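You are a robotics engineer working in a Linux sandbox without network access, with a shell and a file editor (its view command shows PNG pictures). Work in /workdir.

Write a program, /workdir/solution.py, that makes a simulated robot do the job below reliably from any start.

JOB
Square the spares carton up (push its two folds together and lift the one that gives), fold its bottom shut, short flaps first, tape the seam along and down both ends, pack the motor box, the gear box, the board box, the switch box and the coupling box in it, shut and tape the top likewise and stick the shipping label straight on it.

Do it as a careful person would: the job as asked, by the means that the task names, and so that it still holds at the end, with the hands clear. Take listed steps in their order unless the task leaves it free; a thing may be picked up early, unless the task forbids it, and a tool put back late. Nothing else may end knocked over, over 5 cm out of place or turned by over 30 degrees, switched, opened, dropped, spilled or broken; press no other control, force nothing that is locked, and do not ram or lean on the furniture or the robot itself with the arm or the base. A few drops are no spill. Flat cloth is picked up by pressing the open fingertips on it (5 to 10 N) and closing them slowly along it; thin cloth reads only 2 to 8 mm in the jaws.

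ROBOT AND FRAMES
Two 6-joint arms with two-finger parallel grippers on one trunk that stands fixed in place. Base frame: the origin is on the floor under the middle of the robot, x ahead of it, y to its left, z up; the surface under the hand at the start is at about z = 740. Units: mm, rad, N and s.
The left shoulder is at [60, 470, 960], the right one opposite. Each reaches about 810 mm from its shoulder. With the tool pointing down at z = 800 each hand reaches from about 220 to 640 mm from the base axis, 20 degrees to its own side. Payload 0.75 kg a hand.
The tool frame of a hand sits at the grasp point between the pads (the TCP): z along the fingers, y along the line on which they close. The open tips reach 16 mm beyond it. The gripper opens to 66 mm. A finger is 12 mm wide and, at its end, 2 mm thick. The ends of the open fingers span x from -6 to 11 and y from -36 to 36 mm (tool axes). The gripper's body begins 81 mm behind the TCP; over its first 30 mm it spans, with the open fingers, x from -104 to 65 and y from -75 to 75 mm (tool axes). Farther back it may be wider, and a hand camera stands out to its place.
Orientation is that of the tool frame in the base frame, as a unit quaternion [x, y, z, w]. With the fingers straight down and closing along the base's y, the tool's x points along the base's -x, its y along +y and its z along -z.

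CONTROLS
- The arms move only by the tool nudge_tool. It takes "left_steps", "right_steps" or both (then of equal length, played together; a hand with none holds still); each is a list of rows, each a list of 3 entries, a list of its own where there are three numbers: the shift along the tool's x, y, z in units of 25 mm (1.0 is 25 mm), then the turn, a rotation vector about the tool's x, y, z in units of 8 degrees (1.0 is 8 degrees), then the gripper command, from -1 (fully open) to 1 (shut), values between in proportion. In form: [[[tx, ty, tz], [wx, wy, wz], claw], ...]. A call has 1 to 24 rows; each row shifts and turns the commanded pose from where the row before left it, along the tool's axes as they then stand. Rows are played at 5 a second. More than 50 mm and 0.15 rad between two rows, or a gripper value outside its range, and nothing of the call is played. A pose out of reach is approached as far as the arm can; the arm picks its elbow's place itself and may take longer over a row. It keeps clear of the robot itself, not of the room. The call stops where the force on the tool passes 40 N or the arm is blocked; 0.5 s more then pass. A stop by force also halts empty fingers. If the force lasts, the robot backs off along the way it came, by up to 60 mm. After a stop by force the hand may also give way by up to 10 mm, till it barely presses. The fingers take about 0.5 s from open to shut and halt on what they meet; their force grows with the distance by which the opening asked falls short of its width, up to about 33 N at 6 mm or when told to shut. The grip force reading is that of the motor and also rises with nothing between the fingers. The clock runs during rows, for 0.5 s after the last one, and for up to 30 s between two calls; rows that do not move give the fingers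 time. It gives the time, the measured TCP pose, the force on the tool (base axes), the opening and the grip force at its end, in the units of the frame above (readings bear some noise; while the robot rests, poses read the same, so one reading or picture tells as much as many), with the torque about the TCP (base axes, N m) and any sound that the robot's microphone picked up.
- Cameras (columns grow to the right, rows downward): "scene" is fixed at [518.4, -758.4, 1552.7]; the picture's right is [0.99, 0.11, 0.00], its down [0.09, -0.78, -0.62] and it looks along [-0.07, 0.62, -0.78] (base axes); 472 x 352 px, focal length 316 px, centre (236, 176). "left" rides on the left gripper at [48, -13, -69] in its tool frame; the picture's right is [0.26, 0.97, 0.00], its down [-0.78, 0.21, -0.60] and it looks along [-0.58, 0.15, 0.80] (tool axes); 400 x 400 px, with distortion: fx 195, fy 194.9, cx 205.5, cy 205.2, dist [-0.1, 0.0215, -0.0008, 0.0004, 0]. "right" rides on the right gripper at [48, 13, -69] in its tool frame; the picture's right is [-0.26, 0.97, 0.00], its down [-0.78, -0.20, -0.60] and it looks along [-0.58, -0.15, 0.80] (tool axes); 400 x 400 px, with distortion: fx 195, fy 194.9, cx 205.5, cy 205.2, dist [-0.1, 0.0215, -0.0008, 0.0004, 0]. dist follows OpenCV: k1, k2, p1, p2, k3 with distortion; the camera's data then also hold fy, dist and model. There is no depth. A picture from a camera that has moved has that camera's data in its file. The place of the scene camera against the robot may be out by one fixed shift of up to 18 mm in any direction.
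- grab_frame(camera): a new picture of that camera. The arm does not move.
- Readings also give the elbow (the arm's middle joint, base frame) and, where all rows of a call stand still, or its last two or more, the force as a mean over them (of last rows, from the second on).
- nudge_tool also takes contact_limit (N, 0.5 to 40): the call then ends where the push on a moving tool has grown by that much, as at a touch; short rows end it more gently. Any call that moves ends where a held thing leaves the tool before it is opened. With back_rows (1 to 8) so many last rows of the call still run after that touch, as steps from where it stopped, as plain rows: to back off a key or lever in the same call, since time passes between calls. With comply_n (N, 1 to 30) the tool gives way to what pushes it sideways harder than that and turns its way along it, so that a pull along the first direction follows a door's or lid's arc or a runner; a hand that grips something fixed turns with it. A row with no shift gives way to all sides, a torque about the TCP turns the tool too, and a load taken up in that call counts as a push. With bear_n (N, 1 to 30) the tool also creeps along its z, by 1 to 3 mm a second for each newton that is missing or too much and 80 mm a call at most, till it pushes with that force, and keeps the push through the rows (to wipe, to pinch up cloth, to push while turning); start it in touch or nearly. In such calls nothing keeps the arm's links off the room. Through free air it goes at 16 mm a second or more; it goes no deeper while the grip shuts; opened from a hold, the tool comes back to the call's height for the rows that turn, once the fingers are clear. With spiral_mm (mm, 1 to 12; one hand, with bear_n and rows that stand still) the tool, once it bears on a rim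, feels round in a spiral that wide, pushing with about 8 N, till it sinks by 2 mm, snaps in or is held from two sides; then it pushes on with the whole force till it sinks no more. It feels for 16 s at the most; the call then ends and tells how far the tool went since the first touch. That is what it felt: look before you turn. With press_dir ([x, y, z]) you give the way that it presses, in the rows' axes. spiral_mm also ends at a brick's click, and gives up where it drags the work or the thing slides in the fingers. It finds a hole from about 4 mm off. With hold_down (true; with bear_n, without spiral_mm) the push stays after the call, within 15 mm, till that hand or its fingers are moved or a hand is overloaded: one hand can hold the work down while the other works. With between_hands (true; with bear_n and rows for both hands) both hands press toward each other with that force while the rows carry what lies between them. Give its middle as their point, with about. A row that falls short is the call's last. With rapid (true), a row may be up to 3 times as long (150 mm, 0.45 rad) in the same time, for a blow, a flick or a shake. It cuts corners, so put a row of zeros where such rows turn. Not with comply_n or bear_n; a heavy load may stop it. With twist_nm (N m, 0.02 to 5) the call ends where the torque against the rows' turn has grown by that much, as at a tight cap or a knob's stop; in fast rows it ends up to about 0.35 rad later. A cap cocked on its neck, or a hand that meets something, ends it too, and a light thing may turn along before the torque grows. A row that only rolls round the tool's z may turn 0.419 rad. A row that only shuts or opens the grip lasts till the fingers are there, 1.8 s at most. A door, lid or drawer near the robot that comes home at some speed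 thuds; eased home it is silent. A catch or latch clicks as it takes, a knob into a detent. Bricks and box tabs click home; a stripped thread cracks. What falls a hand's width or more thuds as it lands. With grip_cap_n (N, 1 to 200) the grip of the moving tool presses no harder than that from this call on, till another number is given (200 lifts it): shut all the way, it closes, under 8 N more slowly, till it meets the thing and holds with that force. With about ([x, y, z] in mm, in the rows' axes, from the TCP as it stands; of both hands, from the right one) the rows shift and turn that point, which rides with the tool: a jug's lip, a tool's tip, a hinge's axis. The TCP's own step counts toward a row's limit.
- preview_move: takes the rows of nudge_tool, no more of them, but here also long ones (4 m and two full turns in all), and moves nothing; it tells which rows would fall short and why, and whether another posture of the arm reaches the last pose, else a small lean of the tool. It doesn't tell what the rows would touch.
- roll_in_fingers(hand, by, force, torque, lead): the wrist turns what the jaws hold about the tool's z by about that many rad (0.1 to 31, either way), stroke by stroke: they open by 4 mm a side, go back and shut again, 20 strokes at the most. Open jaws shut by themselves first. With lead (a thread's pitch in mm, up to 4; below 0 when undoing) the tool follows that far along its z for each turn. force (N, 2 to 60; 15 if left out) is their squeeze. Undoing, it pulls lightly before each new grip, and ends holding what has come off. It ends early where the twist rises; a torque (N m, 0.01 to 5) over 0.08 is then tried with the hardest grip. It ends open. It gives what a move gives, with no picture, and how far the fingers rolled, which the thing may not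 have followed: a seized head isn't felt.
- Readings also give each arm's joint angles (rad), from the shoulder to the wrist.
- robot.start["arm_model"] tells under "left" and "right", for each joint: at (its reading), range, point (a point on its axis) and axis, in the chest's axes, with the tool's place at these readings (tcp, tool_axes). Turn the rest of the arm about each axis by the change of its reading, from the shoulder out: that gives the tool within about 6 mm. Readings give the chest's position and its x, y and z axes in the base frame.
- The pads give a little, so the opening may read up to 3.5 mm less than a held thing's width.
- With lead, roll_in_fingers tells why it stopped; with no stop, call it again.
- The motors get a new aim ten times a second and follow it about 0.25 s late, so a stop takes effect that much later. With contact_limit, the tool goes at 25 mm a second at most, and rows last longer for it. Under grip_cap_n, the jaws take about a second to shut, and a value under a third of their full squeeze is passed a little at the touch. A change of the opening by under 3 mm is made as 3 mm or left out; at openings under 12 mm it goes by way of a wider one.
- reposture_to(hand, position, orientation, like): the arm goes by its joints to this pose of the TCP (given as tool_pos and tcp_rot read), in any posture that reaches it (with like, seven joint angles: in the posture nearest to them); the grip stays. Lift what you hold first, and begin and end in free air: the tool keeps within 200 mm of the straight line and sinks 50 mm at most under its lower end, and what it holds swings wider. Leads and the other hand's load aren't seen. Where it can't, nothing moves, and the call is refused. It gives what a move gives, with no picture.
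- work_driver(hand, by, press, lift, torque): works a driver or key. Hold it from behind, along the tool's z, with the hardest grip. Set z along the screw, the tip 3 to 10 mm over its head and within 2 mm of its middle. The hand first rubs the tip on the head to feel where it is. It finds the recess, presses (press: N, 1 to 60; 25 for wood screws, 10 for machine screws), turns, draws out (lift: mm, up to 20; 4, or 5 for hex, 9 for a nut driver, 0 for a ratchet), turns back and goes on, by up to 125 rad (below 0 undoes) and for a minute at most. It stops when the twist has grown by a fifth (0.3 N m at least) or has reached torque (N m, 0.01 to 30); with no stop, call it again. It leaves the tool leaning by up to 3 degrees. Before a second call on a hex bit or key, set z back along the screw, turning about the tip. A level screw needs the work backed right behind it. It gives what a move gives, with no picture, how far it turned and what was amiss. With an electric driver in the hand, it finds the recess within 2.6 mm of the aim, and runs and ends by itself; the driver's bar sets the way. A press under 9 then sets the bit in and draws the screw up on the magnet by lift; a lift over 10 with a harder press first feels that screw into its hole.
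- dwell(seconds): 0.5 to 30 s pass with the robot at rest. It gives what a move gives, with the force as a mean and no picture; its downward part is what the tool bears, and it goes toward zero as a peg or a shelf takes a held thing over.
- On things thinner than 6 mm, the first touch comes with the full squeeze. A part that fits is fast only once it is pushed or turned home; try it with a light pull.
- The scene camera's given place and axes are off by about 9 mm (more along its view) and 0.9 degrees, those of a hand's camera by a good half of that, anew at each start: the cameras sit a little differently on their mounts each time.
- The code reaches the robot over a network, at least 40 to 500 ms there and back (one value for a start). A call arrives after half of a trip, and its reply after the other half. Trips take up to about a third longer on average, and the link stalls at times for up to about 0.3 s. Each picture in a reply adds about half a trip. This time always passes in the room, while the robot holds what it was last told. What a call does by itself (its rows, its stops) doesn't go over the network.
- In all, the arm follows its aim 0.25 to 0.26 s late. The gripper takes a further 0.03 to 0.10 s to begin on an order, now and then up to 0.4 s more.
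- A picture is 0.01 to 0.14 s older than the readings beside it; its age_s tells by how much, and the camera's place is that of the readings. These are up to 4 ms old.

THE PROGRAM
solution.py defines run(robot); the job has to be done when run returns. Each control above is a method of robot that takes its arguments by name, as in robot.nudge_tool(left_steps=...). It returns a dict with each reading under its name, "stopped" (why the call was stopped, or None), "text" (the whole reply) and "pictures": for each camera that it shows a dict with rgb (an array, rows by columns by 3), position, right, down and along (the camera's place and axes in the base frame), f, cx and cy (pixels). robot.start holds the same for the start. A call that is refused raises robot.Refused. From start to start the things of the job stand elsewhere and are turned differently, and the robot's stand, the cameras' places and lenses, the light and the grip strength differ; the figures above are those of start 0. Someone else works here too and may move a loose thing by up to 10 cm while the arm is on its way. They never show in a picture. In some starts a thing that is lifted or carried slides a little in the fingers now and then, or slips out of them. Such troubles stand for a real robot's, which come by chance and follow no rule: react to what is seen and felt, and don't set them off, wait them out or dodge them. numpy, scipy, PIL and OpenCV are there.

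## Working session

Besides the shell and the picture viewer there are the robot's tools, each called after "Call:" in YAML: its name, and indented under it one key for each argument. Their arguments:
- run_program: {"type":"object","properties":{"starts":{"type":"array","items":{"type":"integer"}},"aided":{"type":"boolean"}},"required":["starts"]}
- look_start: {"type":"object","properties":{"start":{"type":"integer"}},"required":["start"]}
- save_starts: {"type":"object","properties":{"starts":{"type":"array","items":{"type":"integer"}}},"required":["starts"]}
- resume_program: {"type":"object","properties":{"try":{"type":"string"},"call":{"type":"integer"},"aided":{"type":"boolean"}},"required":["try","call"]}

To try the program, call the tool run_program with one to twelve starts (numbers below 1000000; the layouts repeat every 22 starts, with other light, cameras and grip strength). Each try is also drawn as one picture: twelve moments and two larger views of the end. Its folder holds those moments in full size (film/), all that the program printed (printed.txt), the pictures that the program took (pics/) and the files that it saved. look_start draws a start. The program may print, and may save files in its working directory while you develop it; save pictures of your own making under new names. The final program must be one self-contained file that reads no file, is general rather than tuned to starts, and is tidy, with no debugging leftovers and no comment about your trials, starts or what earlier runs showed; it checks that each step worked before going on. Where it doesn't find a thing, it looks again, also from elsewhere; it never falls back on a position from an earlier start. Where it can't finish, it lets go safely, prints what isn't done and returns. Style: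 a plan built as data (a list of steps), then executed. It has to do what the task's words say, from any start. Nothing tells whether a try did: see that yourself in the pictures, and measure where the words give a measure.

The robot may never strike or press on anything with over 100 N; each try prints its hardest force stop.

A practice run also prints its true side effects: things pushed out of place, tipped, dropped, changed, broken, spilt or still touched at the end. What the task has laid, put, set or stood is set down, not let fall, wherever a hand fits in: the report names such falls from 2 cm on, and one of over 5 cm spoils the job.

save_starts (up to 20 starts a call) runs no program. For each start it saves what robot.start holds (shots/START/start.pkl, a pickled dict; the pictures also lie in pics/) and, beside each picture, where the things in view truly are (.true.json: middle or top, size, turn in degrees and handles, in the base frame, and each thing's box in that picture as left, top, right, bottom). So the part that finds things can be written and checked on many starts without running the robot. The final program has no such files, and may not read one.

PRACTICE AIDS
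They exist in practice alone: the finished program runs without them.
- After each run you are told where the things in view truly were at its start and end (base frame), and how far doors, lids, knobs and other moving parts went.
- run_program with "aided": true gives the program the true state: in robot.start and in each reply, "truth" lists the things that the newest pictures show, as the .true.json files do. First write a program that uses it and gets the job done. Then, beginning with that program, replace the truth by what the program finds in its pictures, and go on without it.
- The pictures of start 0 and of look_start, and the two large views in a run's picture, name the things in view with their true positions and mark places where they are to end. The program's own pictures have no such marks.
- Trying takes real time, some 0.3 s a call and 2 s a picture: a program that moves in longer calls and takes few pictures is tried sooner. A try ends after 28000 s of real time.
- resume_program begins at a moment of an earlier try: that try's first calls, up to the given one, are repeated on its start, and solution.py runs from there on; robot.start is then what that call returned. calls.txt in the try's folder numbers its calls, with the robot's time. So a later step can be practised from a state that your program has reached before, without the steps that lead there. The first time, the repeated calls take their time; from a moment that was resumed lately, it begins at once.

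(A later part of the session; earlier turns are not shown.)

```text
truly, at the start (base frame, mm): spares carton middle [361.0, -123.0, 742.0], turned -69.0 degrees; motor box middle [486.0, 218.0, 763.0], turned -83.0 degrees; spares carton inside top [320.0, -139.0, 828.0], turned -69.0 degrees; gear box middle [387.0, 188.0, 756.0], turned -2.0 degrees; board box middle [570.0, -48.0, 751.0], turned -55.0 degrees; switch box middle [481.0, 101.0, 753.0], turned 37.0 degrees; coupling box middle [348.0, 74.0, 755.0], turned -76.0 degrees; shipping label middle [608.0, 135.0, 815.0], turned -68.0 degrees; spares carton back wall middle [422.0, -282.0, 752.0], turned to 178.0 degrees (shut 90.0, open 0.0); spares carton back bottom flap middle [334.0, -315.0, 752.0], turned to 0.0 degrees (shut 90.0, open 0.0); spares carton front bottom flap middle [274.0, -157.0, 742.0], turned to 0.0 degrees (shut 90.0, open 0.0); spares carton right wall middle [434.0, -315.0, 745.0], turned to 2.0 degrees (shut 90.0, open 0.0); spares carton right bottom flap middle [350.0, -347.0, 745.0], turned to -0.0 degrees (shut 90.0, open 0.0); spares carton left wall middle [349.0, -90.0, 749.0], turned to 2.0 degrees (shut 90.0, open 0.0); spares carton left bottom flap middle [265.0, -122.0, 749.0], turned to 0.0 degrees (shut 90.0, open 0.0); spares carton back top flap middle [509.0, -249.0, 752.0], turned to 0.0 degrees (shut 90.0, open 0.0)
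truly, at the end (base frame, mm): spares carton middle [532.0, -164.0, 792.0], turned -57.0 degrees; shipping label middle [423.0, -235.0, 845.0], turned -146.0 degrees; spares carton right top flap middle [501.0, -280.0, 839.0], turned to 89.7 degrees (shut 90.0, open 0.0); spares carton back top flap middle [424.0, -238.0, 843.0], turned to 89.8 degrees (shut 90.0, open 0.0); spares carton back wall middle [388.0, -261.0, 792.0], turned to 91.4 degrees (shut 90.0, open 0.0); spares carton right wall middle [525.0, -316.0, 792.0], turned to 88.6 degrees (shut 90.0, open 0.0); spares carton front top flap middle [496.0, -188.0, 843.0], turned to 89.9 degrees (shut 90.0, open 0.0); red tape gun middle [467.0, -590.0, 769.0], turned 15.0 degrees; spares carton left top flap middle [418.0, -146.0, 839.0], turned to 89.7 degrees (shut 90.0, open 0.0)
truly, parts that move: spares carton back wall turns from 90 (shut) to 0 (open) degrees: 178 at the start, 50.3 to 178 on the way, 91.4 at the end; spares carton back bottom flap turns from 90 (shut) to 0 (open) degrees: 0 at the start, -8 to 90.8 on the way, 90 at the end; spares carton front bottom flap turns from 90 (shut) to 0 (open) degrees: 0 at the start, -6.8 to 90.3 on the way, 90 at the end; spares carton right wall turns from 90 (shut) to 0 (open) degrees: 2 at the start, 2 to 129.7 on the way, 88.6 at the end; spares carton right bottom flap turns from 90 (shut) to 0 (open) degrees: -0 at the start, -0.1 to 111.1 on the way, 89.7 at the end; spares carton left wall turns from 90 (shut) to 0 (open) degrees: 2 at the start, 2 to 129.7 on the way, 88.6 at the end; spares carton left bottom flap turns from 90 (shut) to 0 (open) degrees: 0 at the start, -1.7 to 102.5 on the way, 89.7 at the end; spares carton back top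 flap turns from 90 (shut) to 0 (open) degrees: 0 at the start, -7.4 to 90.3 on the way, 89.8 at the end
trouble in "check the tape on the top": a second strip of tape was needed
done

start 60: the program ran to its end; ended at 569 s after 438 calls; force stops 0; side effects: none; picture: runs/114_start60/film.png
truly, at the start (base frame, mm): spares carton middle [503.0, -168.0, 742.0], turned -89.0 degrees; motor box middle [425.0, 81.0, 763.0], turned 68.0 degrees; spares carton inside top [458.0, -168.0, 828.0], turned -89.0 degrees; gear box middle [441.0, 279.0, 756.0], turned -73.0 degrees; board box middle [565.0, 140.0, 751.0], turned -166.0 degrees; switch box middle [673.0, -172.0, 753.0], turned 74.0 degrees; coupling box middle [540.0, 42.0, 755.0], turned -25.0 degrees; shipping label middle [696.0, 148.0, 815.0], turned -91.0 degrees; spares carton back bottom flap middle [412.0, -339.0, 752.0], turned to 0.0 degrees (shut 90.0, open 0.0); spares carton front bottom flap middle [409.0, -169.0, 742.0], turned to 0.0 degrees (shut 90.0, open 0.0); spares carton back wall middle [506.0, -338.0, 752.0], turned to 178.0 degrees (shut 90.0, open 0.0); spares carton left bottom flap middle [413.0, -134.0, 749.0], turned to 0.0 degrees (shut 90.0, open 0.0); spares carton left wall middle [502.0, -133.0, 749.0], turned to 2.0 degrees (shut 90.0, open 0.0); spares carton back top flap middle [599.0, -336.0, 752.0], turned to 0.0 degrees (shut 90.0, open 0.0); spares carton front top flap middle [597.0, -166.0, 742.0], turned to 0.0 degrees (shut 90.0, open 0.0); spares carton left top flap middle [592.0, -131.0, 749.0], turned to 0.0 degrees (shut 90.0, open 0.0)
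truly, at the end (base frame, mm): spares carton middle [452.0, -170.0, 742.0], turned -77.0 degrees; motor box middle [421.0, -770.0, 763.0], turned 145.0 degrees; spares carton inside top [409.0, -181.0, 828.0], turned -77.0 degrees; gear box middle [509.0, -793.0, 756.0], turned -36.0 degrees; board box middle [521.0, -690.0, 751.0], turned -115.0 degrees; switch box middle [615.0, -138.0, 753.0], turned 80.0 degrees; coupling box middle [401.0, -824.0, 755.0], turned 134.0 degrees; shipping label middle [696.0, 148.0, 815.0], turned -91.0 degrees; spares carton back bottom flap middle [401.0, -358.0, 752.0], turned to 0.0 degrees (shut 90.0, open 0.0); spares carton back wall middle [492.0, -336.0, 752.0], turned to 178.0 degrees (shut 90.0, open 0.0); red tape gun middle [574.0, -546.0, 769.0], turned 10.0 degrees; spares carton back top flap middle [583.0, -314.0, 752.0], turned to 0.0 degrees (shut 90.0, open 0.0); spares carton front bottom flap middle [361.0, -192.0, 742.0], turned to 0.0 degrees (shut 90.0, open 0.0)
truly, parts that move: spares carton back bottom flap turns from 90 (shut) to 0 (open) degrees: 0 at the start, 0 to 0 on the way, 0 at the end; spares carton front bottom flap turns from 90 (shut) to 0 (open) degrees: 0 at the start, 0 to 0 on the way, 0 at the end; spares carton back wall turns from 90 (shut) to 0 (open) degrees: 178 at the start, 178 to 178 on the way, 178 at the end; spares carton left bottom flap turns from 90 (shut) to 0 (open) degrees: 0 at the start, 0 to 0 on the way, 0 at the end; spares carton left wall turns from 90 (shut) to 0 (open) degrees: 2 at the start, 2 to 2 on the way, 2 at the end; spares carton back top flap turns from 90 (shut) to 0 (open) degrees: 0 at the start, 0 to 0 on the way, 0 at the end; spares carton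 front top flap turns from 90 (shut) to 0 (open) degrees: 0 at the start, 0 to 0 on the way, -0 at the end; spares carton left top flap turns from 90 (shut) to 0 (open) degrees: 0 at the start, 0 to 0 on the way, 0 at the end
trouble in "clear the boxes off the work place": the switch box has been moved
trouble in "clear the boxes off the work place": the switch box is not to be seen
trouble in "clear the boxes off the work place": the switch box is not to be seen
trouble in "clear the boxes off the work place": the switch box is not to be seen
trouble in "clear the boxes off the work place": the switch box is not to be seen
trouble in "clear the boxes off the work place": the switch box is not to be seen
trouble in "clear the boxes off the work place": the switch box is not to be seen
trouble in "clear the boxes off the work place": the switch box is not to be seen
trouble in "clear the boxes off the work place": the switch box is not to be seen
trouble in "clear the boxes off the work place": the switch box is not to be seen
trouble in "clear the boxes off the work place": the switch box is not to be seen
trouble in "clear the boxes off the work place": the switch box is not to be seen
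not done: clear the boxes off the work place; choose a site for the open tube; square the carton and stand it up; spread the long flaps; fold the bottom shut; t

start 61: the program ran to its end; ended at 137 s after 85 calls; force stops 0; side effects: none; picture: runs/114_start61/film.png
truly, at the start (base frame, mm): motor box middle [441.0, 12.0, 763.0], turned -39.0 degrees; spares carton inside top [410.0, -321.0, 828.0], turned -72.0 degrees; gear box middle [382.0, 175.0, 756.0], turned -74.0 degrees; board box middle [436.0, -109.0, 751.0], turned 10.0 degrees; switch box middle [555.0, 86.0, 753.0], turned -87.0 degrees; coupling box middle [481.0, 112.0, 755.0], turned -129.0 degrees; shipping label middle [647.0, -68.0, 815.0], turned -80.0 degrees; spares carton left bottom flap middle [356.0, -301.0, 749.0], turned to 0.0 degrees (shut 90.0, open 0.0); spares carton front bottom flap middle [363.0, -336.0, 742.0], turned to 0.0 degrees (shut 90.0, open 0.0); spares carton left wall middle [441.0, -274.0, 749.0], turned to 2.0 degrees (shut 90.0, open 0.0); spares carton back bottom flap middle [415.0, -498.0, 752.0], turned to 0.0 degrees (shut 90.0, open 0.0); spares carton left top flap middle [527.0, -246.0, 749.0], turned to 0.0 degrees (shut 90.0, open 0.0); spares carton front top flap middle [541.0, -279.0, 742.0], turned to 0.0 degrees (shut 90.0, open 0.0); spares carton back wall middle [504.0, -469.0, 752.0], turned to 178.0 degrees (shut 90.0, open 0.0); spares carton right bottom flap middle [429.0, -530.0, 745.0], turned to -0.0 degrees (shut 90.0, open 0.0); spares carton right wall middle [515.0, -503.0, 745.0], turned to 2.0 degrees (shut 90.0, open 0.0)
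truly, at the end (base frame, mm): spares carton middle [452.0, -307.0, 742.0], turned -72.0 degrees; motor box middle [441.0, 12.0, 763.0], turned -39.0 degrees; spares carton inside top [410.0, -321.0, 828.0], turned -72.0 degrees; gear box middle [382.0, 175.0, 756.0], turned -74.0 degrees; board box middle [436.0, -109.0, 751.0], turned 10.0 degrees; switch box middle [555.0, 86.0, 753.0], turned -87.0 degrees; coupling box middle [481.0, 112.0, 755.0], turned -129.0 degrees; shipping label middle [647.0, -68.0, 815.0], turned -80.0 degrees; spares carton back bottom flap middle [415.0, -498.0, 752.0], turned to 0.0 degrees (shut 90.0, open 0.0); spares carton right bottom flap middle [429.0, -530.0, 745.0], turned to -0.0 degrees (shut 90.0, open 0.0); spares carton back wall middle [504.0, -469.0, 752.0], turned to 178.0 degrees (shut 90.0, open 0.0); spares carton front bottom flap middle [363.0, -336.0, 742.0], turned to 0.0 degrees (shut 90.0, open 0.0); spares carton left bottom flap middle [356.0, -301.0, 749.0], turned to 0.0 degrees (shut 90.0, open 0.0); spares carton right wall middle [515.0, -503.0, 745.0], turned to 2.0 degrees (shut 90.0, open 0.0); spares carton left wall middle [441.0, -274.0, 749.0], turned to 2.0 degrees (shut 90.0, open 0.0); spares carton back top flap middle [593.0, -440.0, 752.0], turned to 0.0 degrees (shut 90.0, open 0.0)
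truly, parts that move: spares carton left bottom flap turns from 90 (shut) to 0 (open) degrees: 0 at the start, 0 to 0 on the way, 0 at the end; spares carton front bottom flap turns from 90 (shut) to 0 (open) degrees: 0 at the start, 0 to 0 on the way, 0 at the end; spares carton left wall turns from 90 (shut) to 0 (open) degrees: 2 at the start, 2 to 2 on the way, 2 at the end; spares carton back bottom flap turns from 90 (shut) to 0 (open) degrees: 0 at the start, 0 to 0 on the way, 0 at the end; spares carton left top flap turns from 90 (shut) to 0 (open) degrees: 0 at the start, 0 to 0 on the way, 0 at the end; spares carton front top flap turns from 90 (shut) to 0 (open) degrees: 0 at the start, 0 to 0 on the way, 0 at the end; spares carton back wall turns from 90 (shut) to 0 (open) degrees: 178 at the start, 178 to 178 on the way, 178 at the end; spares carton right bottom flap turns from 90 (shut) to 0 (open) degrees: -0 at the start, -0 to -0 on the way, -0 at the end
trouble in "calibrate the arms and cameras": too few clear views of the flat carton
trouble in "calibrate the arms and cameras": too few clear views of the flat carton
trouble in "calibrate the arms and cameras": too few clear views of the flat carton
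not done: calibrate the arms and cameras; find the things on the table; clear the boxes off the work place; choose a site for the open tube; square the carton a

start 62: the program ran to its end; ended at 1319 s after 708 calls; force stops 0; side effects: none; picture: runs/114_start62/film.png
truly, at the start (base frame, mm): spares carton middle [447.0, -268.0, 742.0], turned -82.0 degrees; motor box middle [359.0, -68.0, 763.0], turned 150.0 degrees; spares carton inside top [403.0, -274.0, 828.0], turned -82.0 degrees; gear box middle [386.0, 90.0, 756.0], turned 23.0 degrees; board box middle [590.0, -50.0, 751.0], turned 86.0 degrees; switch box middle [661.0, -188.0, 753.0], turned 53.0 degrees; coupling box middle [491.0, 114.0, 755.0], turned 95.0 degrees; shipping label middle [596.0, 127.0, 815.0], turned -90.0 degrees; spares carton left wall middle [442.0, -233.0, 749.0], turned to 2.0 degrees (shut 90.0, open 0.0); spares carton left bottom flap middle [353.0, -245.0, 749.0], turned to 0.0 degrees (shut 90.0, open 0.0); spares carton front bottom flap middle [354.0, -281.0, 742.0], turned to 0.0 degrees (shut 90.0, open 0.0); spares carton back wall middle [471.0, -436.0, 752.0], turned to 178.0 degrees (shut 90.0, open 0.0); spares carton left top flap middle [532.0, -221.0, 749.0], turned to 0.0 degrees (shut 90.0, open 0.0); spares carton front top flap middle [540.0, -255.0, 742.0], turned to 0.0 degrees (shut 90.0, open 0.0); spares carton back bottom flap middle [378.0, -449.0, 752.0], turned to 0.0 degrees (shut 90.0, open 0.0); spares carton back top flap middle [564.0, -423.0, 752.0], turned to 0.0 degrees (shut 90.0, open 0.0)
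truly, at the end (base frame, mm): spares carton middle [525.0, -158.0, 792.0], turned -58.0 degrees; shipping label middle [416.0, -224.0, 845.0], turned -148.0 degrees; spares carton right top flap middle [494.0, -274.0, 839.0], turned to 89.9 degrees (shut 90.0, open 0.0); spares carton back top flap middle [418.0, -233.0, 843.0], turned to 90.2 degrees (shut 90.0, open 0.0); spares carton back wall middle [382.0, -256.0, 792.0], turned to 92.1 degrees (shut 90.0, open 0.0); spares carton right wall middle [519.0, -310.0, 792.0], turned to 87.9 degrees (shut 90.0, open 0.0); spares carton front top flap middle [488.0, -181.0, 843.0], turned to 90.0 degrees (shut 90.0, open 0.0); spares carton left top flap middle [412.0, -140.0, 839.0], turned to 89.9 degrees (shut 90.0, open 0.0)
truly, parts that move: spares carton left wall turns from 90 (shut) to 0 (open) degrees: 2 at the start, 2 to 129.1 on the way, 87.9 at the end; spares carton left bottom flap turns from 90 (shut) to 0 (open) degrees: 0 at the start, -3.2 to 100.1 on the way, 89.7 at the end; spares carton front bottom flap turns from 90 (shut) to 0 (open) degrees: 0 at the start, -8.3 to 90.3 on the way, 90 at the end; spares carton back wall turns from 90 (shut) to 0 (open) degrees: 178 at the start, 50.9 to 178 on the way, 92.1 at the end; spares carton left top flap turns from 90 (shut) to 0 (open) degrees: 0 at the start, -1.3 to 95.8 on the way, 89.9 at the end; spares carton front top flap turns from 90 (shut) to 0 (open) degrees: 0 at the start, -8.1 to 90.3 on the way, 90 at the end; spares carton back bottom flap turns from 90 (shut) to 0 (open) degrees: 0 at the start, -10 to 90.3 on the way, 90 at the end; spares carton back top flap turns from 90 (shut) to 0 (open) degrees: 0 at the start, -7.8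 to 90.3 on the way, 90.2 at the end
done

start 63: the program ran to its end; ended at 1318 s after 744 calls; force stops 0; side effects: none; picture: runs/114_start63/film.png
truly, at the start (base frame, mm): spares carton middle [345.0, -236.0, 742.0], turned -78.0 degrees; motor box middle [358.0, -41.0, 763.0], turned -172.0 degrees; spares carton inside top [301.0, -246.0, 828.0], turned -78.0 degrees; gear box middle [357.0, 41.0, 756.0], turned 163.0 degrees; board box middle [602.0, -54.0, 751.0], turned -10.0 degrees; switch box middle [373.0, 163.0, 753.0], turned 165.0 degrees; coupling box middle [475.0, 55.0, 755.0], turned 8.0 degrees; shipping label middle [590.0, 90.0, 815.0], turned -74.0 degrees; spares carton back top flap middle [472.0, -383.0, 752.0], turned to 0.0 degrees (shut 90.0, open 0.0); spares carton back wall middle [380.0, -403.0, 752.0], turned to 178.0 degrees (shut 90.0, open 0.0); spares carton front top flap middle [437.0, -217.0, 742.0], turned to 0.0 degrees (shut 90.0, open 0.0); spares carton left top flap middle [426.0, -183.0, 749.0], turned to 0.0 degrees (shut 90.0, open 0.0); spares carton left wall middle [338.0, -202.0, 749.0], turned to 2.0 degrees (shut 90.0, open 0.0); spares carton back bottom flap middle [289.0, -422.0, 752.0], turned to 0.0 degrees (shut 90.0, open 0.0); spares carton front bottom flap middle [253.0, -256.0, 742.0], turned to 0.0 degrees (shut 90.0, open 0.0); spares carton left bottom flap middle [250.0, -221.0, 749.0], turned to 0.0 degrees (shut 90.0, open 0.0)
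truly, at the end (base frame, mm): spares carton middle [515.0, -164.0, 792.0], turned -57.0 degrees; shipping label middle [406.0, -235.0, 845.0], turned -146.0 degrees; red tape gun middle [467.0, -645.0, 769.0], turned 12.0 degrees
truly, parts that move: spares carton back top flap turns from 90 (shut) to 0 (open) degrees: 0 at the start, -7.4 to 90.3 on the way, 90.2 at the end; spares carton back wall turns from 90 (shut) to 0 (open) degrees: 178 at the start, 49.8 to 178 on the way, 92 at the end; spares carton front top flap turns from 90 (shut) to 0 (open) degrees: 0 at the start, -8 to 90.3 on the way, 90 at the end; spares carton left top flap turns from 90 (shut) to 0 (open) degrees: 0 at the start, -1.2 to 95.7 on the way, 89.9 at the end; spares carton left wall turns from 90 (shut) to 0 (open) degrees: 2 at the start, 2 to 130.2 on the way, 88 at the end; spares carton back bottom flap turns from 90 (shut) to 0 (open) degrees: 0 at the start, -8.3 to 90.3 on the way, 90 at the end; spares carton front bottom flap turns from 90 (shut) to 0 (open) degrees: 0 at the start, -7.8 to 90.3 on the way, 90 at the end; spares carton left bottom flap turns from 90 (shut) to 0 (open) degrees: 0 at the start, -1.4 to 100.3 on the way, 89.7 at the end
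done

start 64: the program ran to its end; ended at 700 s after 307 calls; force stops 1, the hardest at 40 N; side effects: none; picture: runs/114_start64/film.png
truly, at the start (base frame, mm): motor box middle [513.0, 111.0, 763.0], turned 101.0 degrees; spares carton inside top [339.0, -253.0, 828.0], turned -78.0 degrees; gear box middle [384.0, 185.0, 756.0], turned 132.0 degrees; board box middle [400.0, -26.0, 751.0], turned 163.0 degrees; switch box middle [509.0, -17.0, 753.0], turned 74.0 degrees; coupling box middle [586.0, -76.0, 755.0], turned -75.0 degrees; shipping label middle [646.0, 80.0, 815.0], turned -104.0 degrees; spares carton left wall middle [375.0, -209.0, 749.0], turned to 2.0 degrees (shut 90.0, open 0.0); spares carton left top flap middle [463.0, -190.0, 749.0], turned to 0.0 degrees (shut 90.0, open 0.0); spares carton front top flap middle [475.0, -223.0, 742.0], turned to 0.0 degrees (shut 90.0, open 0.0); spares carton back wall middle [419.0, -409.0, 752.0], turned to 178.0 degrees (shut 90.0, open 0.0); spares carton back top flap middle [511.0, -389.0, 752.0], turned to 0.0 degrees (shut 90.0, open 0.0); spares carton left bottom flap middle [288.0, -228.0, 749.0], turned to 0.0 degrees (shut 90.0, open 0.0); spares carton front bottom flap middle [291.0, -263.0, 742.0], turned to 0.0 degrees (shut 90.0, open 0.0); spares carton back bottom flap middle [327.0, -429.0, 752.0], turned to 0.0 degrees (shut 90.0, open 0.0); leaflet middle [792.0, -340.0, 873.0], turned -82.0 degrees
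truly, at the end (base frame, mm): spares carton middle [365.0, -235.0, 876.0], turned -49.0 degrees; motor box middle [402.0, -885.0, 763.0], turned 129.0 degrees; gear box middle [312.0, -931.0, 756.0], turned 119.0 degrees; board box middle [312.0, -808.0, 751.0], turned 127.0 degrees; switch box middle [411.0, -776.0, 753.0], turned 139.0 degrees; coupling box middle [521.0, -762.0, 755.0], turned -33.0 degrees; shipping label middle [646.0, 80.0, 815.0], turned -104.0 degrees; red tape gun middle [474.0, -646.0, 769.0], turned 10.0 degrees
truly, parts that move: spares carton left wall turns from 90 (shut) to 0 (open) degrees: 2 at the start, 2 to 130 on the way, 87.9 at the end; spares carton left top flap turns from 90 (shut) to 0 (open) degrees: 0 at the start, -0.6 to 0 on the way, -0.6 at the end; spares carton front top flap turns from 90 (shut) to 0 (open) degrees: 0 at the start, -3.8 to 5.5 on the way, 2 at the end; spares carton back wall turns from 90 (shut) to 0 (open) degrees: 178 at the start, 50 to 178 on the way, 92.1 at the end; spares carton back top flap turns from 90 (shut) to 0 (open) degrees: 0 at the start, -3.2 to 1.4 on the way, -3.2 at the end; spares carton left bottom flap turns from 90 (shut) to 0 (open) degrees: 0 at the start, -2.3 to 100.5 on the way, 88.9 at the end; spares carton front bottom flap turns from 90 (shut) to 0 (open) degrees: 0 at the start, -8 to 90.3 on the way, 53 at the end; spares carton back bottom flap turns from 90 (shut) to 0 (open) degrees: 0 at the start, -9.4 to 90.3 on the way, 53 at the end
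trouble in "clear the boxes off the work place": the switch box was not where it had been
trouble in "fold the bottom shut": stopped in row 8 (left hand): the force on the tool passed its limit at 40 N (the readings are from after the stop)
not done: fold the bottom shut; take the tape gun; tape the bottom; put the tape gun back; check the tape on the bottom; choose a site for packing; turn the car

start 65: the program ran to its end; ended at 1255 s after 738 calls; force stops 0; side effects: none; picture: runs/114_start65/film.png
truly, at the start (base frame, mm): motor box middle [305.0, -135.0, 763.0], turned -133.0 degrees; spares carton inside top [478.0, -319.0, 828.0], turned -109.0 degrees; gear box middle [332.0, 9.0, 756.0], turned -134.0 degrees; board box middle [401.0, -92.0, 751.0], turned -84.0 degrees; switch box middle [521.0, -59.0, 753.0], turned 125.0 degrees; coupling box middle [456.0, 71.0, 755.0], turned -150.0 degrees; shipping label middle [637.0, -68.0, 815.0], turned -73.0 degrees; spares carton back bottom flap middle [377.0, -464.0, 752.0], turned to 0.0 degrees (shut 90.0, open 0.0); spares carton front bottom flap middle [431.0, -303.0, 742.0], turned to 0.0 degrees (shut 90.0, open 0.0); spares carton left bottom flap middle [446.0, -271.0, 749.0], turned to 0.0 degrees (shut 90.0, open 0.0); spares carton back wall middle [465.0, -494.0, 752.0], turned to 178.0 degrees (shut 90.0, open 0.0); spares carton left wall middle [532.0, -300.0, 749.0], turned to 2.0 degrees (shut 90.0, open 0.0); spares carton left top flap middle [617.0, -329.0, 749.0], turned to 0.0 degrees (shut 90.0, open 0.0); spares carton back top flap middle [554.0, -525.0, 752.0], turned to 0.0 degrees (shut 90.0, open 0.0); spares carton front top flap middle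 [609.0, -364.0, 742.0], turned to 0.0 degrees (shut 90.0, open 0.0)
truly, at the end (base frame, mm): spares carton middle [472.0, -194.0, 792.0], turned -61.0 degrees; shipping label middle [434.0, -204.0, 845.0], turned 29.0 degrees; spares carton right top flap middle [435.0, -308.0, 839.0], turned to 89.9 degrees (shut 90.0, open 0.0); spares carton back top flap middle [361.0, -262.0, 843.0], turned to 89.7 degrees (shut 90.0, open 0.0); spares carton right wall middle [457.0, -345.0, 792.0], turned to 87.8 degrees (shut 90.0, open 0.0); spares carton front top flap middle [435.0, -215.0, 843.0], turned to 90.2 degrees (shut 90.0, open 0.0); spares carton back wall middle [323.0, -283.0, 792.0], turned to 92.2 degrees (shut 90.0, open 0.0); spares carton left top flap middle [361.0, -169.0, 839.0], turned to 89.9 degrees (shut 90.0, open 0.0); spares carton left wall middle [339.0, -132.0, 792.0], turned to 87.8 degrees (shut 90.0, open 0.0)
truly, parts that move: spares carton back bottom flap turns from 90 (shut) to 0 (open) degrees: 0 at the start, -9 to 90.3 on the way, 90 at the end; spares carton front bottom flap turns from 90 (shut) to 0 (open) degrees: 0 at the start, -8.1 to 90.3 on the way, 90 at the end; spares carton left bottom flap turns from 90 (shut) to 0 (open) degrees: 0 at the start, -0.7 to 98.2 on the way, 89.7 at the end; spares carton back wall turns from 90 (shut) to 0 (open) degrees: 178 at the start, 49.8 to 178 on the way, 92.2 at the end; spares carton left wall turns from 90 (shut) to 0 (open) degrees: 2 at the start, 2 to 130.2 on the way, 87.8 at the end; spares carton left top flap turns from 90 (shut) to 0 (open) degrees: 0 at the start, -1.4 to 95.5 on the way, 89.9 at the end; spares carton back top flap turns from 90 (shut) to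 0 (open) degrees: 0 at the start, -7.9 to 90.3 on the way, 89.7 at the end; spares carton front top flap turns from 90 (shut) to 0 (open) degrees: 0 at the start, -8.4 to 90.3 on the way, 90.2 at the end
done

start 66: the program ran to its end; ended at 1631 s after 773 calls; force stops 0; side effects: none; picture: runs/114_start66/film.png
truly, at the start (base frame, mm): spares carton middle [420.0, -255.0, 742.0], turned -71.0 degrees; motor box middle [376.0, -40.0, 763.0], turned -94.0 degrees; spares carton inside top [378.0, -270.0, 828.0], turned -71.0 degrees; gear box middle [441.0, 101.0, 756.0], turned 21.0 degrees; board box middle [501.0, -26.0, 751.0], turned -78.0 degrees; switch box middle [379.0, 195.0, 753.0], turned 48.0 degrees; coupling box middle [593.0, -157.0, 755.0], turned 106.0 degrees; shipping label middle [557.0, 162.0, 815.0], turned -75.0 degrees; spares carton back wall middle [476.0, -415.0, 752.0], turned to 178.0 degrees (shut 90.0, open 0.0); spares carton back bottom flap middle [387.0, -446.0, 752.0], turned to 0.0 degrees (shut 90.0, open 0.0); spares carton front bottom flap middle [331.0, -286.0, 742.0], turned to 0.0 degrees (shut 90.0, open 0.0); spares carton left wall middle [408.0, -222.0, 749.0], turned to 2.0 degrees (shut 90.0, open 0.0); spares carton left bottom flap middle [323.0, -251.0, 749.0], turned to 0.0 degrees (shut 90.0, open 0.0); spares carton back top flap middle [565.0, -384.0, 752.0], turned to 0.0 degrees (shut 90.0, open 0.0); label feeder middle [582.0, 169.0, 777.0], turned -75.0 degrees; spares carton front top flap middle [508.0, -224.0, 742.0], turned to 0.0 degrees (shut 90.0, open 0.0)
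truly, at the end (base frame, mm): spares carton middle [518.0, -160.0, 792.0], turned -56.0 degrees; shipping label middle [407.0, -232.0, 845.0], turned -145.0 degrees
truly, parts that move: spares carton back wall turns from 90 (shut) to 0 (open) degrees: 178 at the start, 49.5 to 178 on the way, 92.2 at the end; spares carton back bottom flap turns from 90 (shut) to 0 (open) degrees: 0 at the start, -8.8 to 90.7 on the way, 90 at the end; spares carton front bottom flap turns from 90 (shut) to 0 (open) degrees: 0 at the start, -7.5 to 90.3 on the way, 90 at the end; spares carton left wall turns from 90 (shut) to 0 (open) degrees: 2 at the start, 2 to 130.5 on the way, 87.8 at the end; spares carton left bottom flap turns from 90 (shut) to 0 (open) degrees: 0 at the start, -0.9 to 102.5 on the way, 89.7 at the end; spares carton back top flap turns from 90 (shut) to 0 (open) degrees: 0 at the start, -7.7 to 90.3 on the way, 90 at the end; spares carton front top flap turns from 90 (shut) to 0 (open) degrees: 0 at the start, -7.8 to 90.3 on the way, 90 at the end; spares carton left top flap turns from 90 (shut) to 0 (open) degrees: 0 at the start, 0 to 96.1 on the way, 89.7 at the end
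trouble in "clear the boxes off the work place": the coupling box was not where it had been
done

start 67: the program ran to its end; ended at 1512 s after 733 calls; force stops 0; side effects: none; picture: runs/114_start67/film.png
truly, at the start (base frame, mm): motor box middle [375.0, 85.0, 763.0], turned -87.0 degrees; spares carton inside top [445.0, -125.0, 828.0], turned -90.0 degrees; gear box middle [424.0, 287.0, 756.0], turned 179.0 degrees; board box middle [484.0, 161.0, 751.0], turned 162.0 degrees; switch box middle [553.0, 245.0, 753.0], turned -156.0 degrees; coupling box middle [508.0, 78.0, 755.0], turned 30.0 degrees; shipping label middle [645.0, 175.0, 815.0], turned -90.0 degrees; spares carton left bottom flap middle [400.0, -90.0, 749.0], turned to 0.0 degrees (shut 90.0, open 0.0); spares carton front bottom flap middle [396.0, -125.0, 742.0], turned to 0.0 degrees (shut 90.0, open 0.0); spares carton back bottom flap middle [396.0, -295.0, 752.0], turned to 0.0 degrees (shut 90.0, open 0.0); spares carton left wall middle [490.0, -90.0, 749.0], turned to 2.0 degrees (shut 90.0, open 0.0); spares carton right bottom flap middle [400.0, -330.0, 745.0], turned to -0.0 degrees (shut 90.0, open 0.0); spares carton back wall middle [490.0, -295.0, 752.0], turned to 178.0 degrees (shut 90.0, open 0.0); spares carton right wall middle [490.0, -330.0, 745.0], turned to 2.0 degrees (shut 90.0, open 0.0); spares carton left top flap middle [580.0, -90.0, 749.0], turned to 0.0 degrees (shut 90.0, open 0.0); spares carton front top flap middle [584.0, -125.0, 742.0], turned to 0.0 degrees (shut 90.0, open 0.0)
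truly, at the end (base frame, mm): spares carton middle [528.0, -159.0, 792.0], turned -57.0 degrees; shipping label middle [491.0, -180.0, 845.0], turned -147.0 degrees; spares carton right top flap middle [499.0, -275.0, 839.0], turned to 89.9 degrees (shut 90.0, open 0.0); spares carton back top flap middle [421.0, -234.0, 843.0], turned to 89.7 degrees (shut 90.0, open 0.0); spares carton back wall middle [385.0, -258.0, 792.0], turned to 91.5 degrees (shut 90.0, open 0.0); spares carton right wall middle [523.0, -311.0, 792.0], turned to 88.5 degrees (shut 90.0, open 0.0); spares carton front top flap middle [492.0, -183.0, 843.0], turned to 90.2 degrees (shut 90.0, open 0.0); red tape gun middle [519.0, -548.0, 769.0], turned 12.0 degrees; spares carton left top flap middle [414.0, -142.0, 839.0], turned to 89.9 degrees (shut 90.0, open 0.0)
truly, parts that move: spares carton left bottom flap turns from 90 (shut) to 0 (open) degrees: 0 at the start, -1.5 to 97.5 on the way, 89.7 at the end; spares carton front bottom flap turns from 90 (shut) to 0 (open) degrees: 0 at the start, -8.4 to 90.3 on the way, 90 at the end; spares carton back bottom flap turns from 90 (shut) to 0 (open) degrees: 0 at the start, -9.5 to 90.3 on the way, 90 at the end; spares carton left wall turns from 90 (shut) to 0 (open) degrees: 2 at the start, 2 to 130.6 on the way, 88.5 at the end; spares carton right bottom flap turns from 90 (shut) to 0 (open) degrees: -0 at the start, -0.3 to 111.3 on the way, 89.7 at the end; spares carton back wall turns from 90 (shut) to 0 (open) degrees: 178 at the start, 49.4 to 178 on the way, 91.5 at the end; spares carton right wall turns from 90 (shut) to 0 (open) degrees: 2 at the start, 2 to 130.6 on the way, 88.5 at the end; spares carton left top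 flap turns from 90 (shut) to 0 (open) degrees: 0 at the start, -1.3 to 95.8 on the way, 89.9 at the end
trouble in "clear the boxes off the work place": the switch box was not where it had been
done
```

```bash
cd /workdir; ls; ls runs | tail -15; wc -l src/*.py; cat src/k_closing.py
```

```text
__pycache__
dev
pics
runs
shots
solution.py
src
start0
tools
v
111_start49
112_start49
113_start49
114_start56
114_start57
114_start58
114_start59
114_start60
114_start61
114_start62
114_start63
114_start64
114_start65
114_start66
114_start67
   302 src/a_geometry.py
   155 src/b_things.py
   246 src/c_vision.py
   133 src/d_calibration.py
   175 src/e_survey.py
   298 src/f_arms.py
   128 src/g_bench.py
    92 src/h_prepare.py
   291 src/i_boxes.py
   234 src/j_erect.py
   300 src/k_closing.py
   291 src/l_taping.py
    67 src/m_flip.py
    55 src/n_packing.py
   171 src/o_label.py
    62 src/y_site.py
    94 src/z_plan.py
  3094 total


# -------------------------------------------------- steps: folding the flaps

FLARE = -8.0


def see_standing(bench, free_hands=HANDS, doubt=(8, 8, 4), views=(), loose=None):
    """Find the standing carton anew; gives by how much it is off where it was thought to be.

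    An open tube may be skewed; loose names a flap whose angle is not known.
    """
    before = bench.carton
    skews = not before.shut_below and max(before.upper[2:]) <= 0 and not loose

    def make(values):
        carton = replace(before, centre=vec(*values[:2], before.centre[2]), axes=yawed(values[2]),
                         opening=values[3] if skews else 90.0)
        return carton.folded(**{loose: values[3]}) if loose else carton

    angle, spread = (25, 20) if loose else (before.opening, 12 if skews else 0.1)
    bench.see_carton(make, (*before.centre[:2], before.yaw, angle), (*doubt, spread), free_hands, views)
    return np.abs(corners(bench.carton.blocks()) - corners(before.blocks())).max()


def flared(carton, angle=FLARE):
    return carton.folded(front=angle, back=angle)


def front_flap_grip(carton, gap=SHUT):
    return carton.pinch('front', carton.upper[2], -30, -20, gap)


def flaring_ways(carton, site):
    """Each hand's waypoints to pinch a long flap, lift the carton onto the site and bend the flap."""
    placed = Carton.standing(*site, shut_below=carton.shut_below).opened(carton.opening)
    stages = [replace(tube, centre=tube.centre + UP * 9) for tube in (carton, placed)]
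    stages += [flared(placed, angle) for angle in (0, -13, -26, FLARE)]
    return {hand: [drawn_back(grip(carton), 70, OPEN), grip(carton, OPEN)] + list(map(grip, stages))
            for hand, grip in zip(HANDS, (back_flap_grip, front_flap_grip))}


def right_flap_way(carton):
    """The right hand pinches its short flap, squares the tube by it and folds the flap half way.

    An open tube is worked well past square first, so that its creases give and it stays square.
    """
    def grip(opening, angle=0, gap=SHUT):
        return carton.opened(opening).pinch('right', angle, -50, 35, gap, 80)

    square = 90 if carton.shut_below else 91
    openings = [] if carton.shut_below else [*np.linspace(carton.opening, 132, 7)[1:], 118, 104, square]
    first = grip(carton.opening, 0, OPEN)
    return ([drawn_back(first, 60, OPEN), first] + [grip(opening) for opening in openings]
            + [pushing(grip(square, angle), -UP * force)
               for angle, force in ((0, 7), (10, 9), (24, 9), (39, 9), (54, 7))])


def right_stroke_way(carton):
    """The outer fingertip strokes the flap down.

    In the open tube it creases the flap so far that it stays down, and comes out again.
    Over the contents it goes on to hold the flap.
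    """
    stations = [(58, -61, 35, 53, 12, 69), (70, -62, 35, 46, 22, 70), (84, -60, 35, 34, 32, 68)]
    if carton.shut_below:
        stations += [(94, -48, 30, 14, 34, 66), (96, -25, 20, -12, 28, 62), (95, -5, 12, -35, 12, 50)]
    else:
        stations += [(angle, -58, 36, tilt, 34, radius) for angle, tilt, radius in (
            (100, 20, 64), (120, 12, 56), (138, 11, 50), (110, 11, 52), (80, 11, 58))]
    return [carton.stroke('right', *station) for station in stations]


def right_flap_hold(carton):
    """The right hand's waypoints to keep its flap down from outside, clear of the back flap."""
    point = carton.stroke('right', 95, 36, 0, -46, SHUT, 34)
    return [shifted(point[:3], UP * 45), point, pushing(point, -UP * 7)]


def bracing_way(carton):
    """The right hand astride the front flap's end, one fingertip on its flap, one on the wall."""
    axes = carton.pinch('front', -20, 0, -57)[1]
    inner = -np.sign(axes[:, 1] @ carton.axes[:, 1])
    wide, narrow = (carton.press('right', 98, 51, 32, axes, gap, inner * gap / 2) for gap in (60, 37))
    return [shifted(wide[:3], carton.axes @ vec(-40, 10, 75)), shifted(wide[:3], UP * 25),
            pushing(wide, -UP * 6), pushing(narrow, -UP * 6)]


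def straddle(carton, short, roll=0.0, gap=OPEN):
    """The left hand astride the back flap's end, its inner fingertip on the left flap."""
    axes = carton.pinch('back', roll, 0, 50 - roll / 10)[1]
    inner = np.sign(axes[:, 1] @ carton.axes[:, 1])
    radius = np.interp(short, (15, 75, 104), (73, 55, 36))
    along = np.interp(short, (12, 36, 90), (-48, -31, -33))
    return carton.press('left', short, along, radius, axes, gap, inner * gap / 2)


def left_flap_way(carton):
    way = [straddle(carton, short) for short in (-18, 0, 12, 24, 36, 50, 64)]
    return [shifted(way[0], carton.axes @ vec(15, 0, 60))] + way


def back_flap_way(carton):
    """The outer finger folds the back flap, while the inner one keeps the left flap under it.

    At the end it slides to and fro along the flap, so that friction cannot keep it off its place.
    """
    def harder(point, forward, down):
        return pushing(point, point[3] + carton.axes @ vec(0, forward, -down))

    way = [straddle(carton, 76), straddle(carton, 88)]
    way += [harder(straddle(carton, 100, roll, gap), forward, down)
            for roll, gap, forward, down in ((0, 66, 1, 2), (25, 62, 3, 3), (45, 52, 6, 5),
                                             (49, 39, 8, 6), (49, 29, 8, 5))]
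    return way + [harder(carton.stroke('back', angle, along, 45, tilt, gap, radius), forward, down)
                  for angle, along, tilt, gap, radius, forward, down in (
                      (69, 86, 36, 30, 42, 6, 3), (71, 86, 20, 50, 42, 5, 2),
                      (80, 84, 4, 62, 44, 3.5, 1.5), (90, 80, -6, 54, 48, 2.5, 1),
                      (90, 52, -10, 12, 48, 0, 1), (90, 88, -10, 12, 48, 0, 1),
                      (90, 66, -10, 12, 50, 0, 1))]


def back_flap_hold(carton):
    return pushing(carton.stroke('back', 90, 70, 45, -12, SHUT, 51), -UP * 13)


def wall_hook(carton):
    """The left hand's inner finger goes on holding the back flap; the outer one hooks the wall."""
    return [pushing(carton.stroke('back', 90, along, 45, tilt, gap, radius, -1), -UP * 13)
            for along, tilt, gap, radius in ((70, 14, SHUT, 52), (60, 14, 14, 52), (86, 14, OPEN, 48),
                                             (56, 12, OPEN, 47), (70, -18, OPEN, 47), (68, -20, 56, 48))]


def front_flap_way(carton):
    """The right hand's fingertip folds the front flap; at the end it feels that the flap is there."""
    axes = carton.pinch('front', -30, 0, -25)[1]
    way = [carton.press('front', angle, np.interp(angle, (45, 90), (36, 18)),
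                        np.interp(angle, (30, 90), (74, 60)), axes)
           for angle in (-30, -12, 0, 15, 30, 45, 60, 75, 90)]
    return [shifted(way[0], UP * 70)] + way + [pushing(way[-1], -UP * 11)]


def seam_hold(carton, tilt=0, force=15):
    """The left hand's waypoint with a fingertip on either long flap."""
    return pushing(carton.stroke('back', 90, 70, 50, tilt, 60, 56), -UP * force)


def left_closing_way(carton):
    """All that the left hand does, without leaving the carton, till the seam is taped."""
    hold, square = back_flap_grip(carton, OPEN), carton.opened(90)
    return ([drawn_back(hold, 70, OPEN), hold] + left_flap_way(square) + back_flap_way(square)
            + wall_hook(square) + [seam_hold(square, -12), seam_hold(square)] + edge_hold(square))


def right_closing_way(carton):
    square = carton.opened(90)
    return right_flap_way(carton) + right_stroke_way(square) + right_flap_hold(square)


def flare_long_flaps(bench):
    """Bend the long flaps outward, so that the short ones pass freely between them."""
    see_standing(bench)
    ways = flaring_ways(bench.carton, bench.site)
    bench.make_way('left', ways['left'])
    for hand, way in ways.items():
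        bench.enter(hand, way)
    if see_standing(bench, ()) > 20:
        raise Failed('the carton has been moved')
    ways = flaring_ways(bench.carton, bench.site)
    for hand, way in ways.items():
        pinch_flap(bench, hand, way[1])
    bench.together({hand: way[2:] for hand, way in ways.items()}, 7, 0.06)
    bench.put_carton(flared(Carton.standing(*bench.site, shut_below=bench.carton.shut_below))
                     .opened(bench.carton.opening))
    for hand in HANDS[::-1]:
        let_go(bench, hand, OPEN, 80)
    see_standing(bench)
    square = bench.carton.opened(90)
    if norm((vec(*square.centre[:2], square.yaw) - bench.site) * (1, 1, 3)) > 26:
        raise Failed('the carton does not stand on its site')


def fold_right_flap(bench):
    """The left hand holds the carton by its back flap while the right one folds the right flap."""
    see_standing(bench)
    bench.make_way('left', left_closing_way(bench.carton))
    bench.enter('left', left_closing_way(bench.carton))
    bench.enter('right', right_closing_way(bench.carton))
    if see_standing(bench, ()) > 20:
        raise Failed('the carton has been moved')
    hold, way = back_flap_grip(bench.carton, OPEN), right_flap_way(bench.carton)
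    pinch_flap(bench, 'left', hold)
    bench.move('left', [pushing(back_flap_grip(bench.carton), -UP * 6)], 8)
    pinch_flap(bench, 'right', way[1])
    bench.move('right', way[2:-4], 12, 0.07)
    bench.move('right', way[-4:], 7, 0.07)
    bench.put_carton(bench.carton.opened(90).folded(right=90))
    bench.move('right', right_stroke_way(bench.carton), 7, 0.07)
    if bench.carton.shut_below:
        bench.move('right', right_flap_hold(bench.carton)[1:], 10)
    else:
        bench.shift('right', UP * 90, 20)
        grip = front_flap_grip(bench.carton, OPEN)
        bench.enter('right', [drawn_back(grip, 60, OPEN), grip])
        pinch_flap(bench, 'right', grip)
        bench.move('right', [pushing(front_flap_grip(bench.carton), -UP * 8)], 8)


def let_go(bench, hand, gap, distance):
    here = bench.arms[hand].pose
    bench.move(hand, [drawn_back(here, 0, gap)] * 2 + [drawn_back(here, distance, gap)], 20)


def retreat(bench, hand):
    """Let go of the card and draw the hand back from where it really is."""
    here, gap = bench.pose(hand), bench.gap(hand)
    gap = np.clip(max(bench.arms[hand].gap, gap + 16), 30, OPEN) * (gap > 1)
    bench.move(hand, [drawn_back(here, 0, gap)] * 2 + [shifted(drawn_back(here, 70, gap), UP * 30)], 15)


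def keep_down(bench, hold, *sides):
    """Feel that the left hand bears on these flaps; if they got away, press them down anew."""
    for _ in range(3):
        if abs(bench.lag('left')[2]) < 8:
            return
        retreat(bench, 'left')
        bench.put_carton(bench.carton.folded(**dict.fromkeys(sides, 55)))
        see_standing(bench, (), (15, 15, 8))
        bench.put_carton(bench.carton.folded(**dict.fromkeys(sides, 90)))
        bench.move('left', [shifted(hold(bench.carton)[:3], UP * 80)], 20)
        bench.move('left', [hold(bench.carton)], 6)
    raise Failed('the flaps do not stay shut')


def fold_left_flap(bench):
    let_go(bench, 'left', 44, 75)
    see_standing(bench, ())
    way = left_flap_way(bench.carton)
    bench.move('left', way[:2], 25)
    bench.move('left', way[2:], 7)
    bench.put_carton(bench.carton.opened(90).folded(left=90))


def fold_back_flap(bench):
    carton = bench.carton
    if not carton.shut_below:
        let_go(bench, 'right', OPEN, 60)
        way = bracing_way(carton)
        bench.enter('right', way)
        bench.move('right', way[1:], 12)
    bench.move('left', back_flap_way(carton) + [back_flap_hold(carton)], 7, 0.06)
    bench.put_carton(carton.folded(back=90))
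    if carton.shut_below:
        bench.shift('right', carton.axes @ vec(-25, 0, 30), 10)
        bench.shift('right', carton.axes @ vec(-15, 0, 80), 25)
    else:
        bench.move('right', bracing_way(carton)[-2::-1], 15)
    keep_down(bench, back_flap_hold, 'back')
    see_standing(bench, ())


def push_front_flap(bench):
    """The left hand pulls against the right one's push, the harder the more the carton yields."""
    way, hook, front = front_flap_way(bench.carton), wall_hook(bench.carton), bench.carton.axes[:, 1]
    bench.move('left', hook, 8, 0.07)
    bench.enter('right', way)
    bench.move('right', way[1:2], 20)
    pull, hooked = 6.0, bench.lag('left')
    try:
        for point, share in zip(way[2:], (0.2, 0.5, 0.95, 1, 0.85, 0.55, 0.25, 0.1, 0.1)):
            bench.together({'left': [pushing(hook[-1], hook[-1][3] + front * pull * share)],
                            'right': [point]}, 8)
            pull = np.clip(pull + 0.15 * (hooked - bench.lag('left')) @ front, 4, 10)
        folded = norm(bench.lag('right') * (0.6, 0.6, 1)) < 12 and abs(bench.lag('left')[2]) < 9
    except Failed as trouble:
        print(f'trouble with the front flap: {trouble}')
        folded = False
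    bench.move('left', hook[::-1] + [back_flap_hold(bench.carton)], 8, 0.07)
    return folded


def fold_front_flap(bench):
    for _ in range(4):
        if push_front_flap(bench):
            break
        retreat(bench, 'right')
        bench.shift('right', UP * 60, 20)
        bench.put_carton(bench.carton.folded(front=25))
        keep_down(bench, back_flap_hold, 'back')
        see_standing(bench, ('right',), (15, 15, 8), loose='front')
        bench.move('left', [back_flap_hold(bench.carton)], 6)
    else:
        raise Failed('the front flap does not fold')
    bench.put_carton(bench.carton.folded(front=90))
    bench.move('right', front_flap_way(bench.carton)[-2:-1], 8)
    bench.move('left', [seam_hold(bench.carton, -12, 10), seam_hold(bench.carton)], 7, 0.06)
    bench.shift('right', UP * 20, 8)
    bench.shift('right', UP * 70)
    keep_down(bench, seam_hold, 'back', 'front')
    see_standing(bench, ())
```

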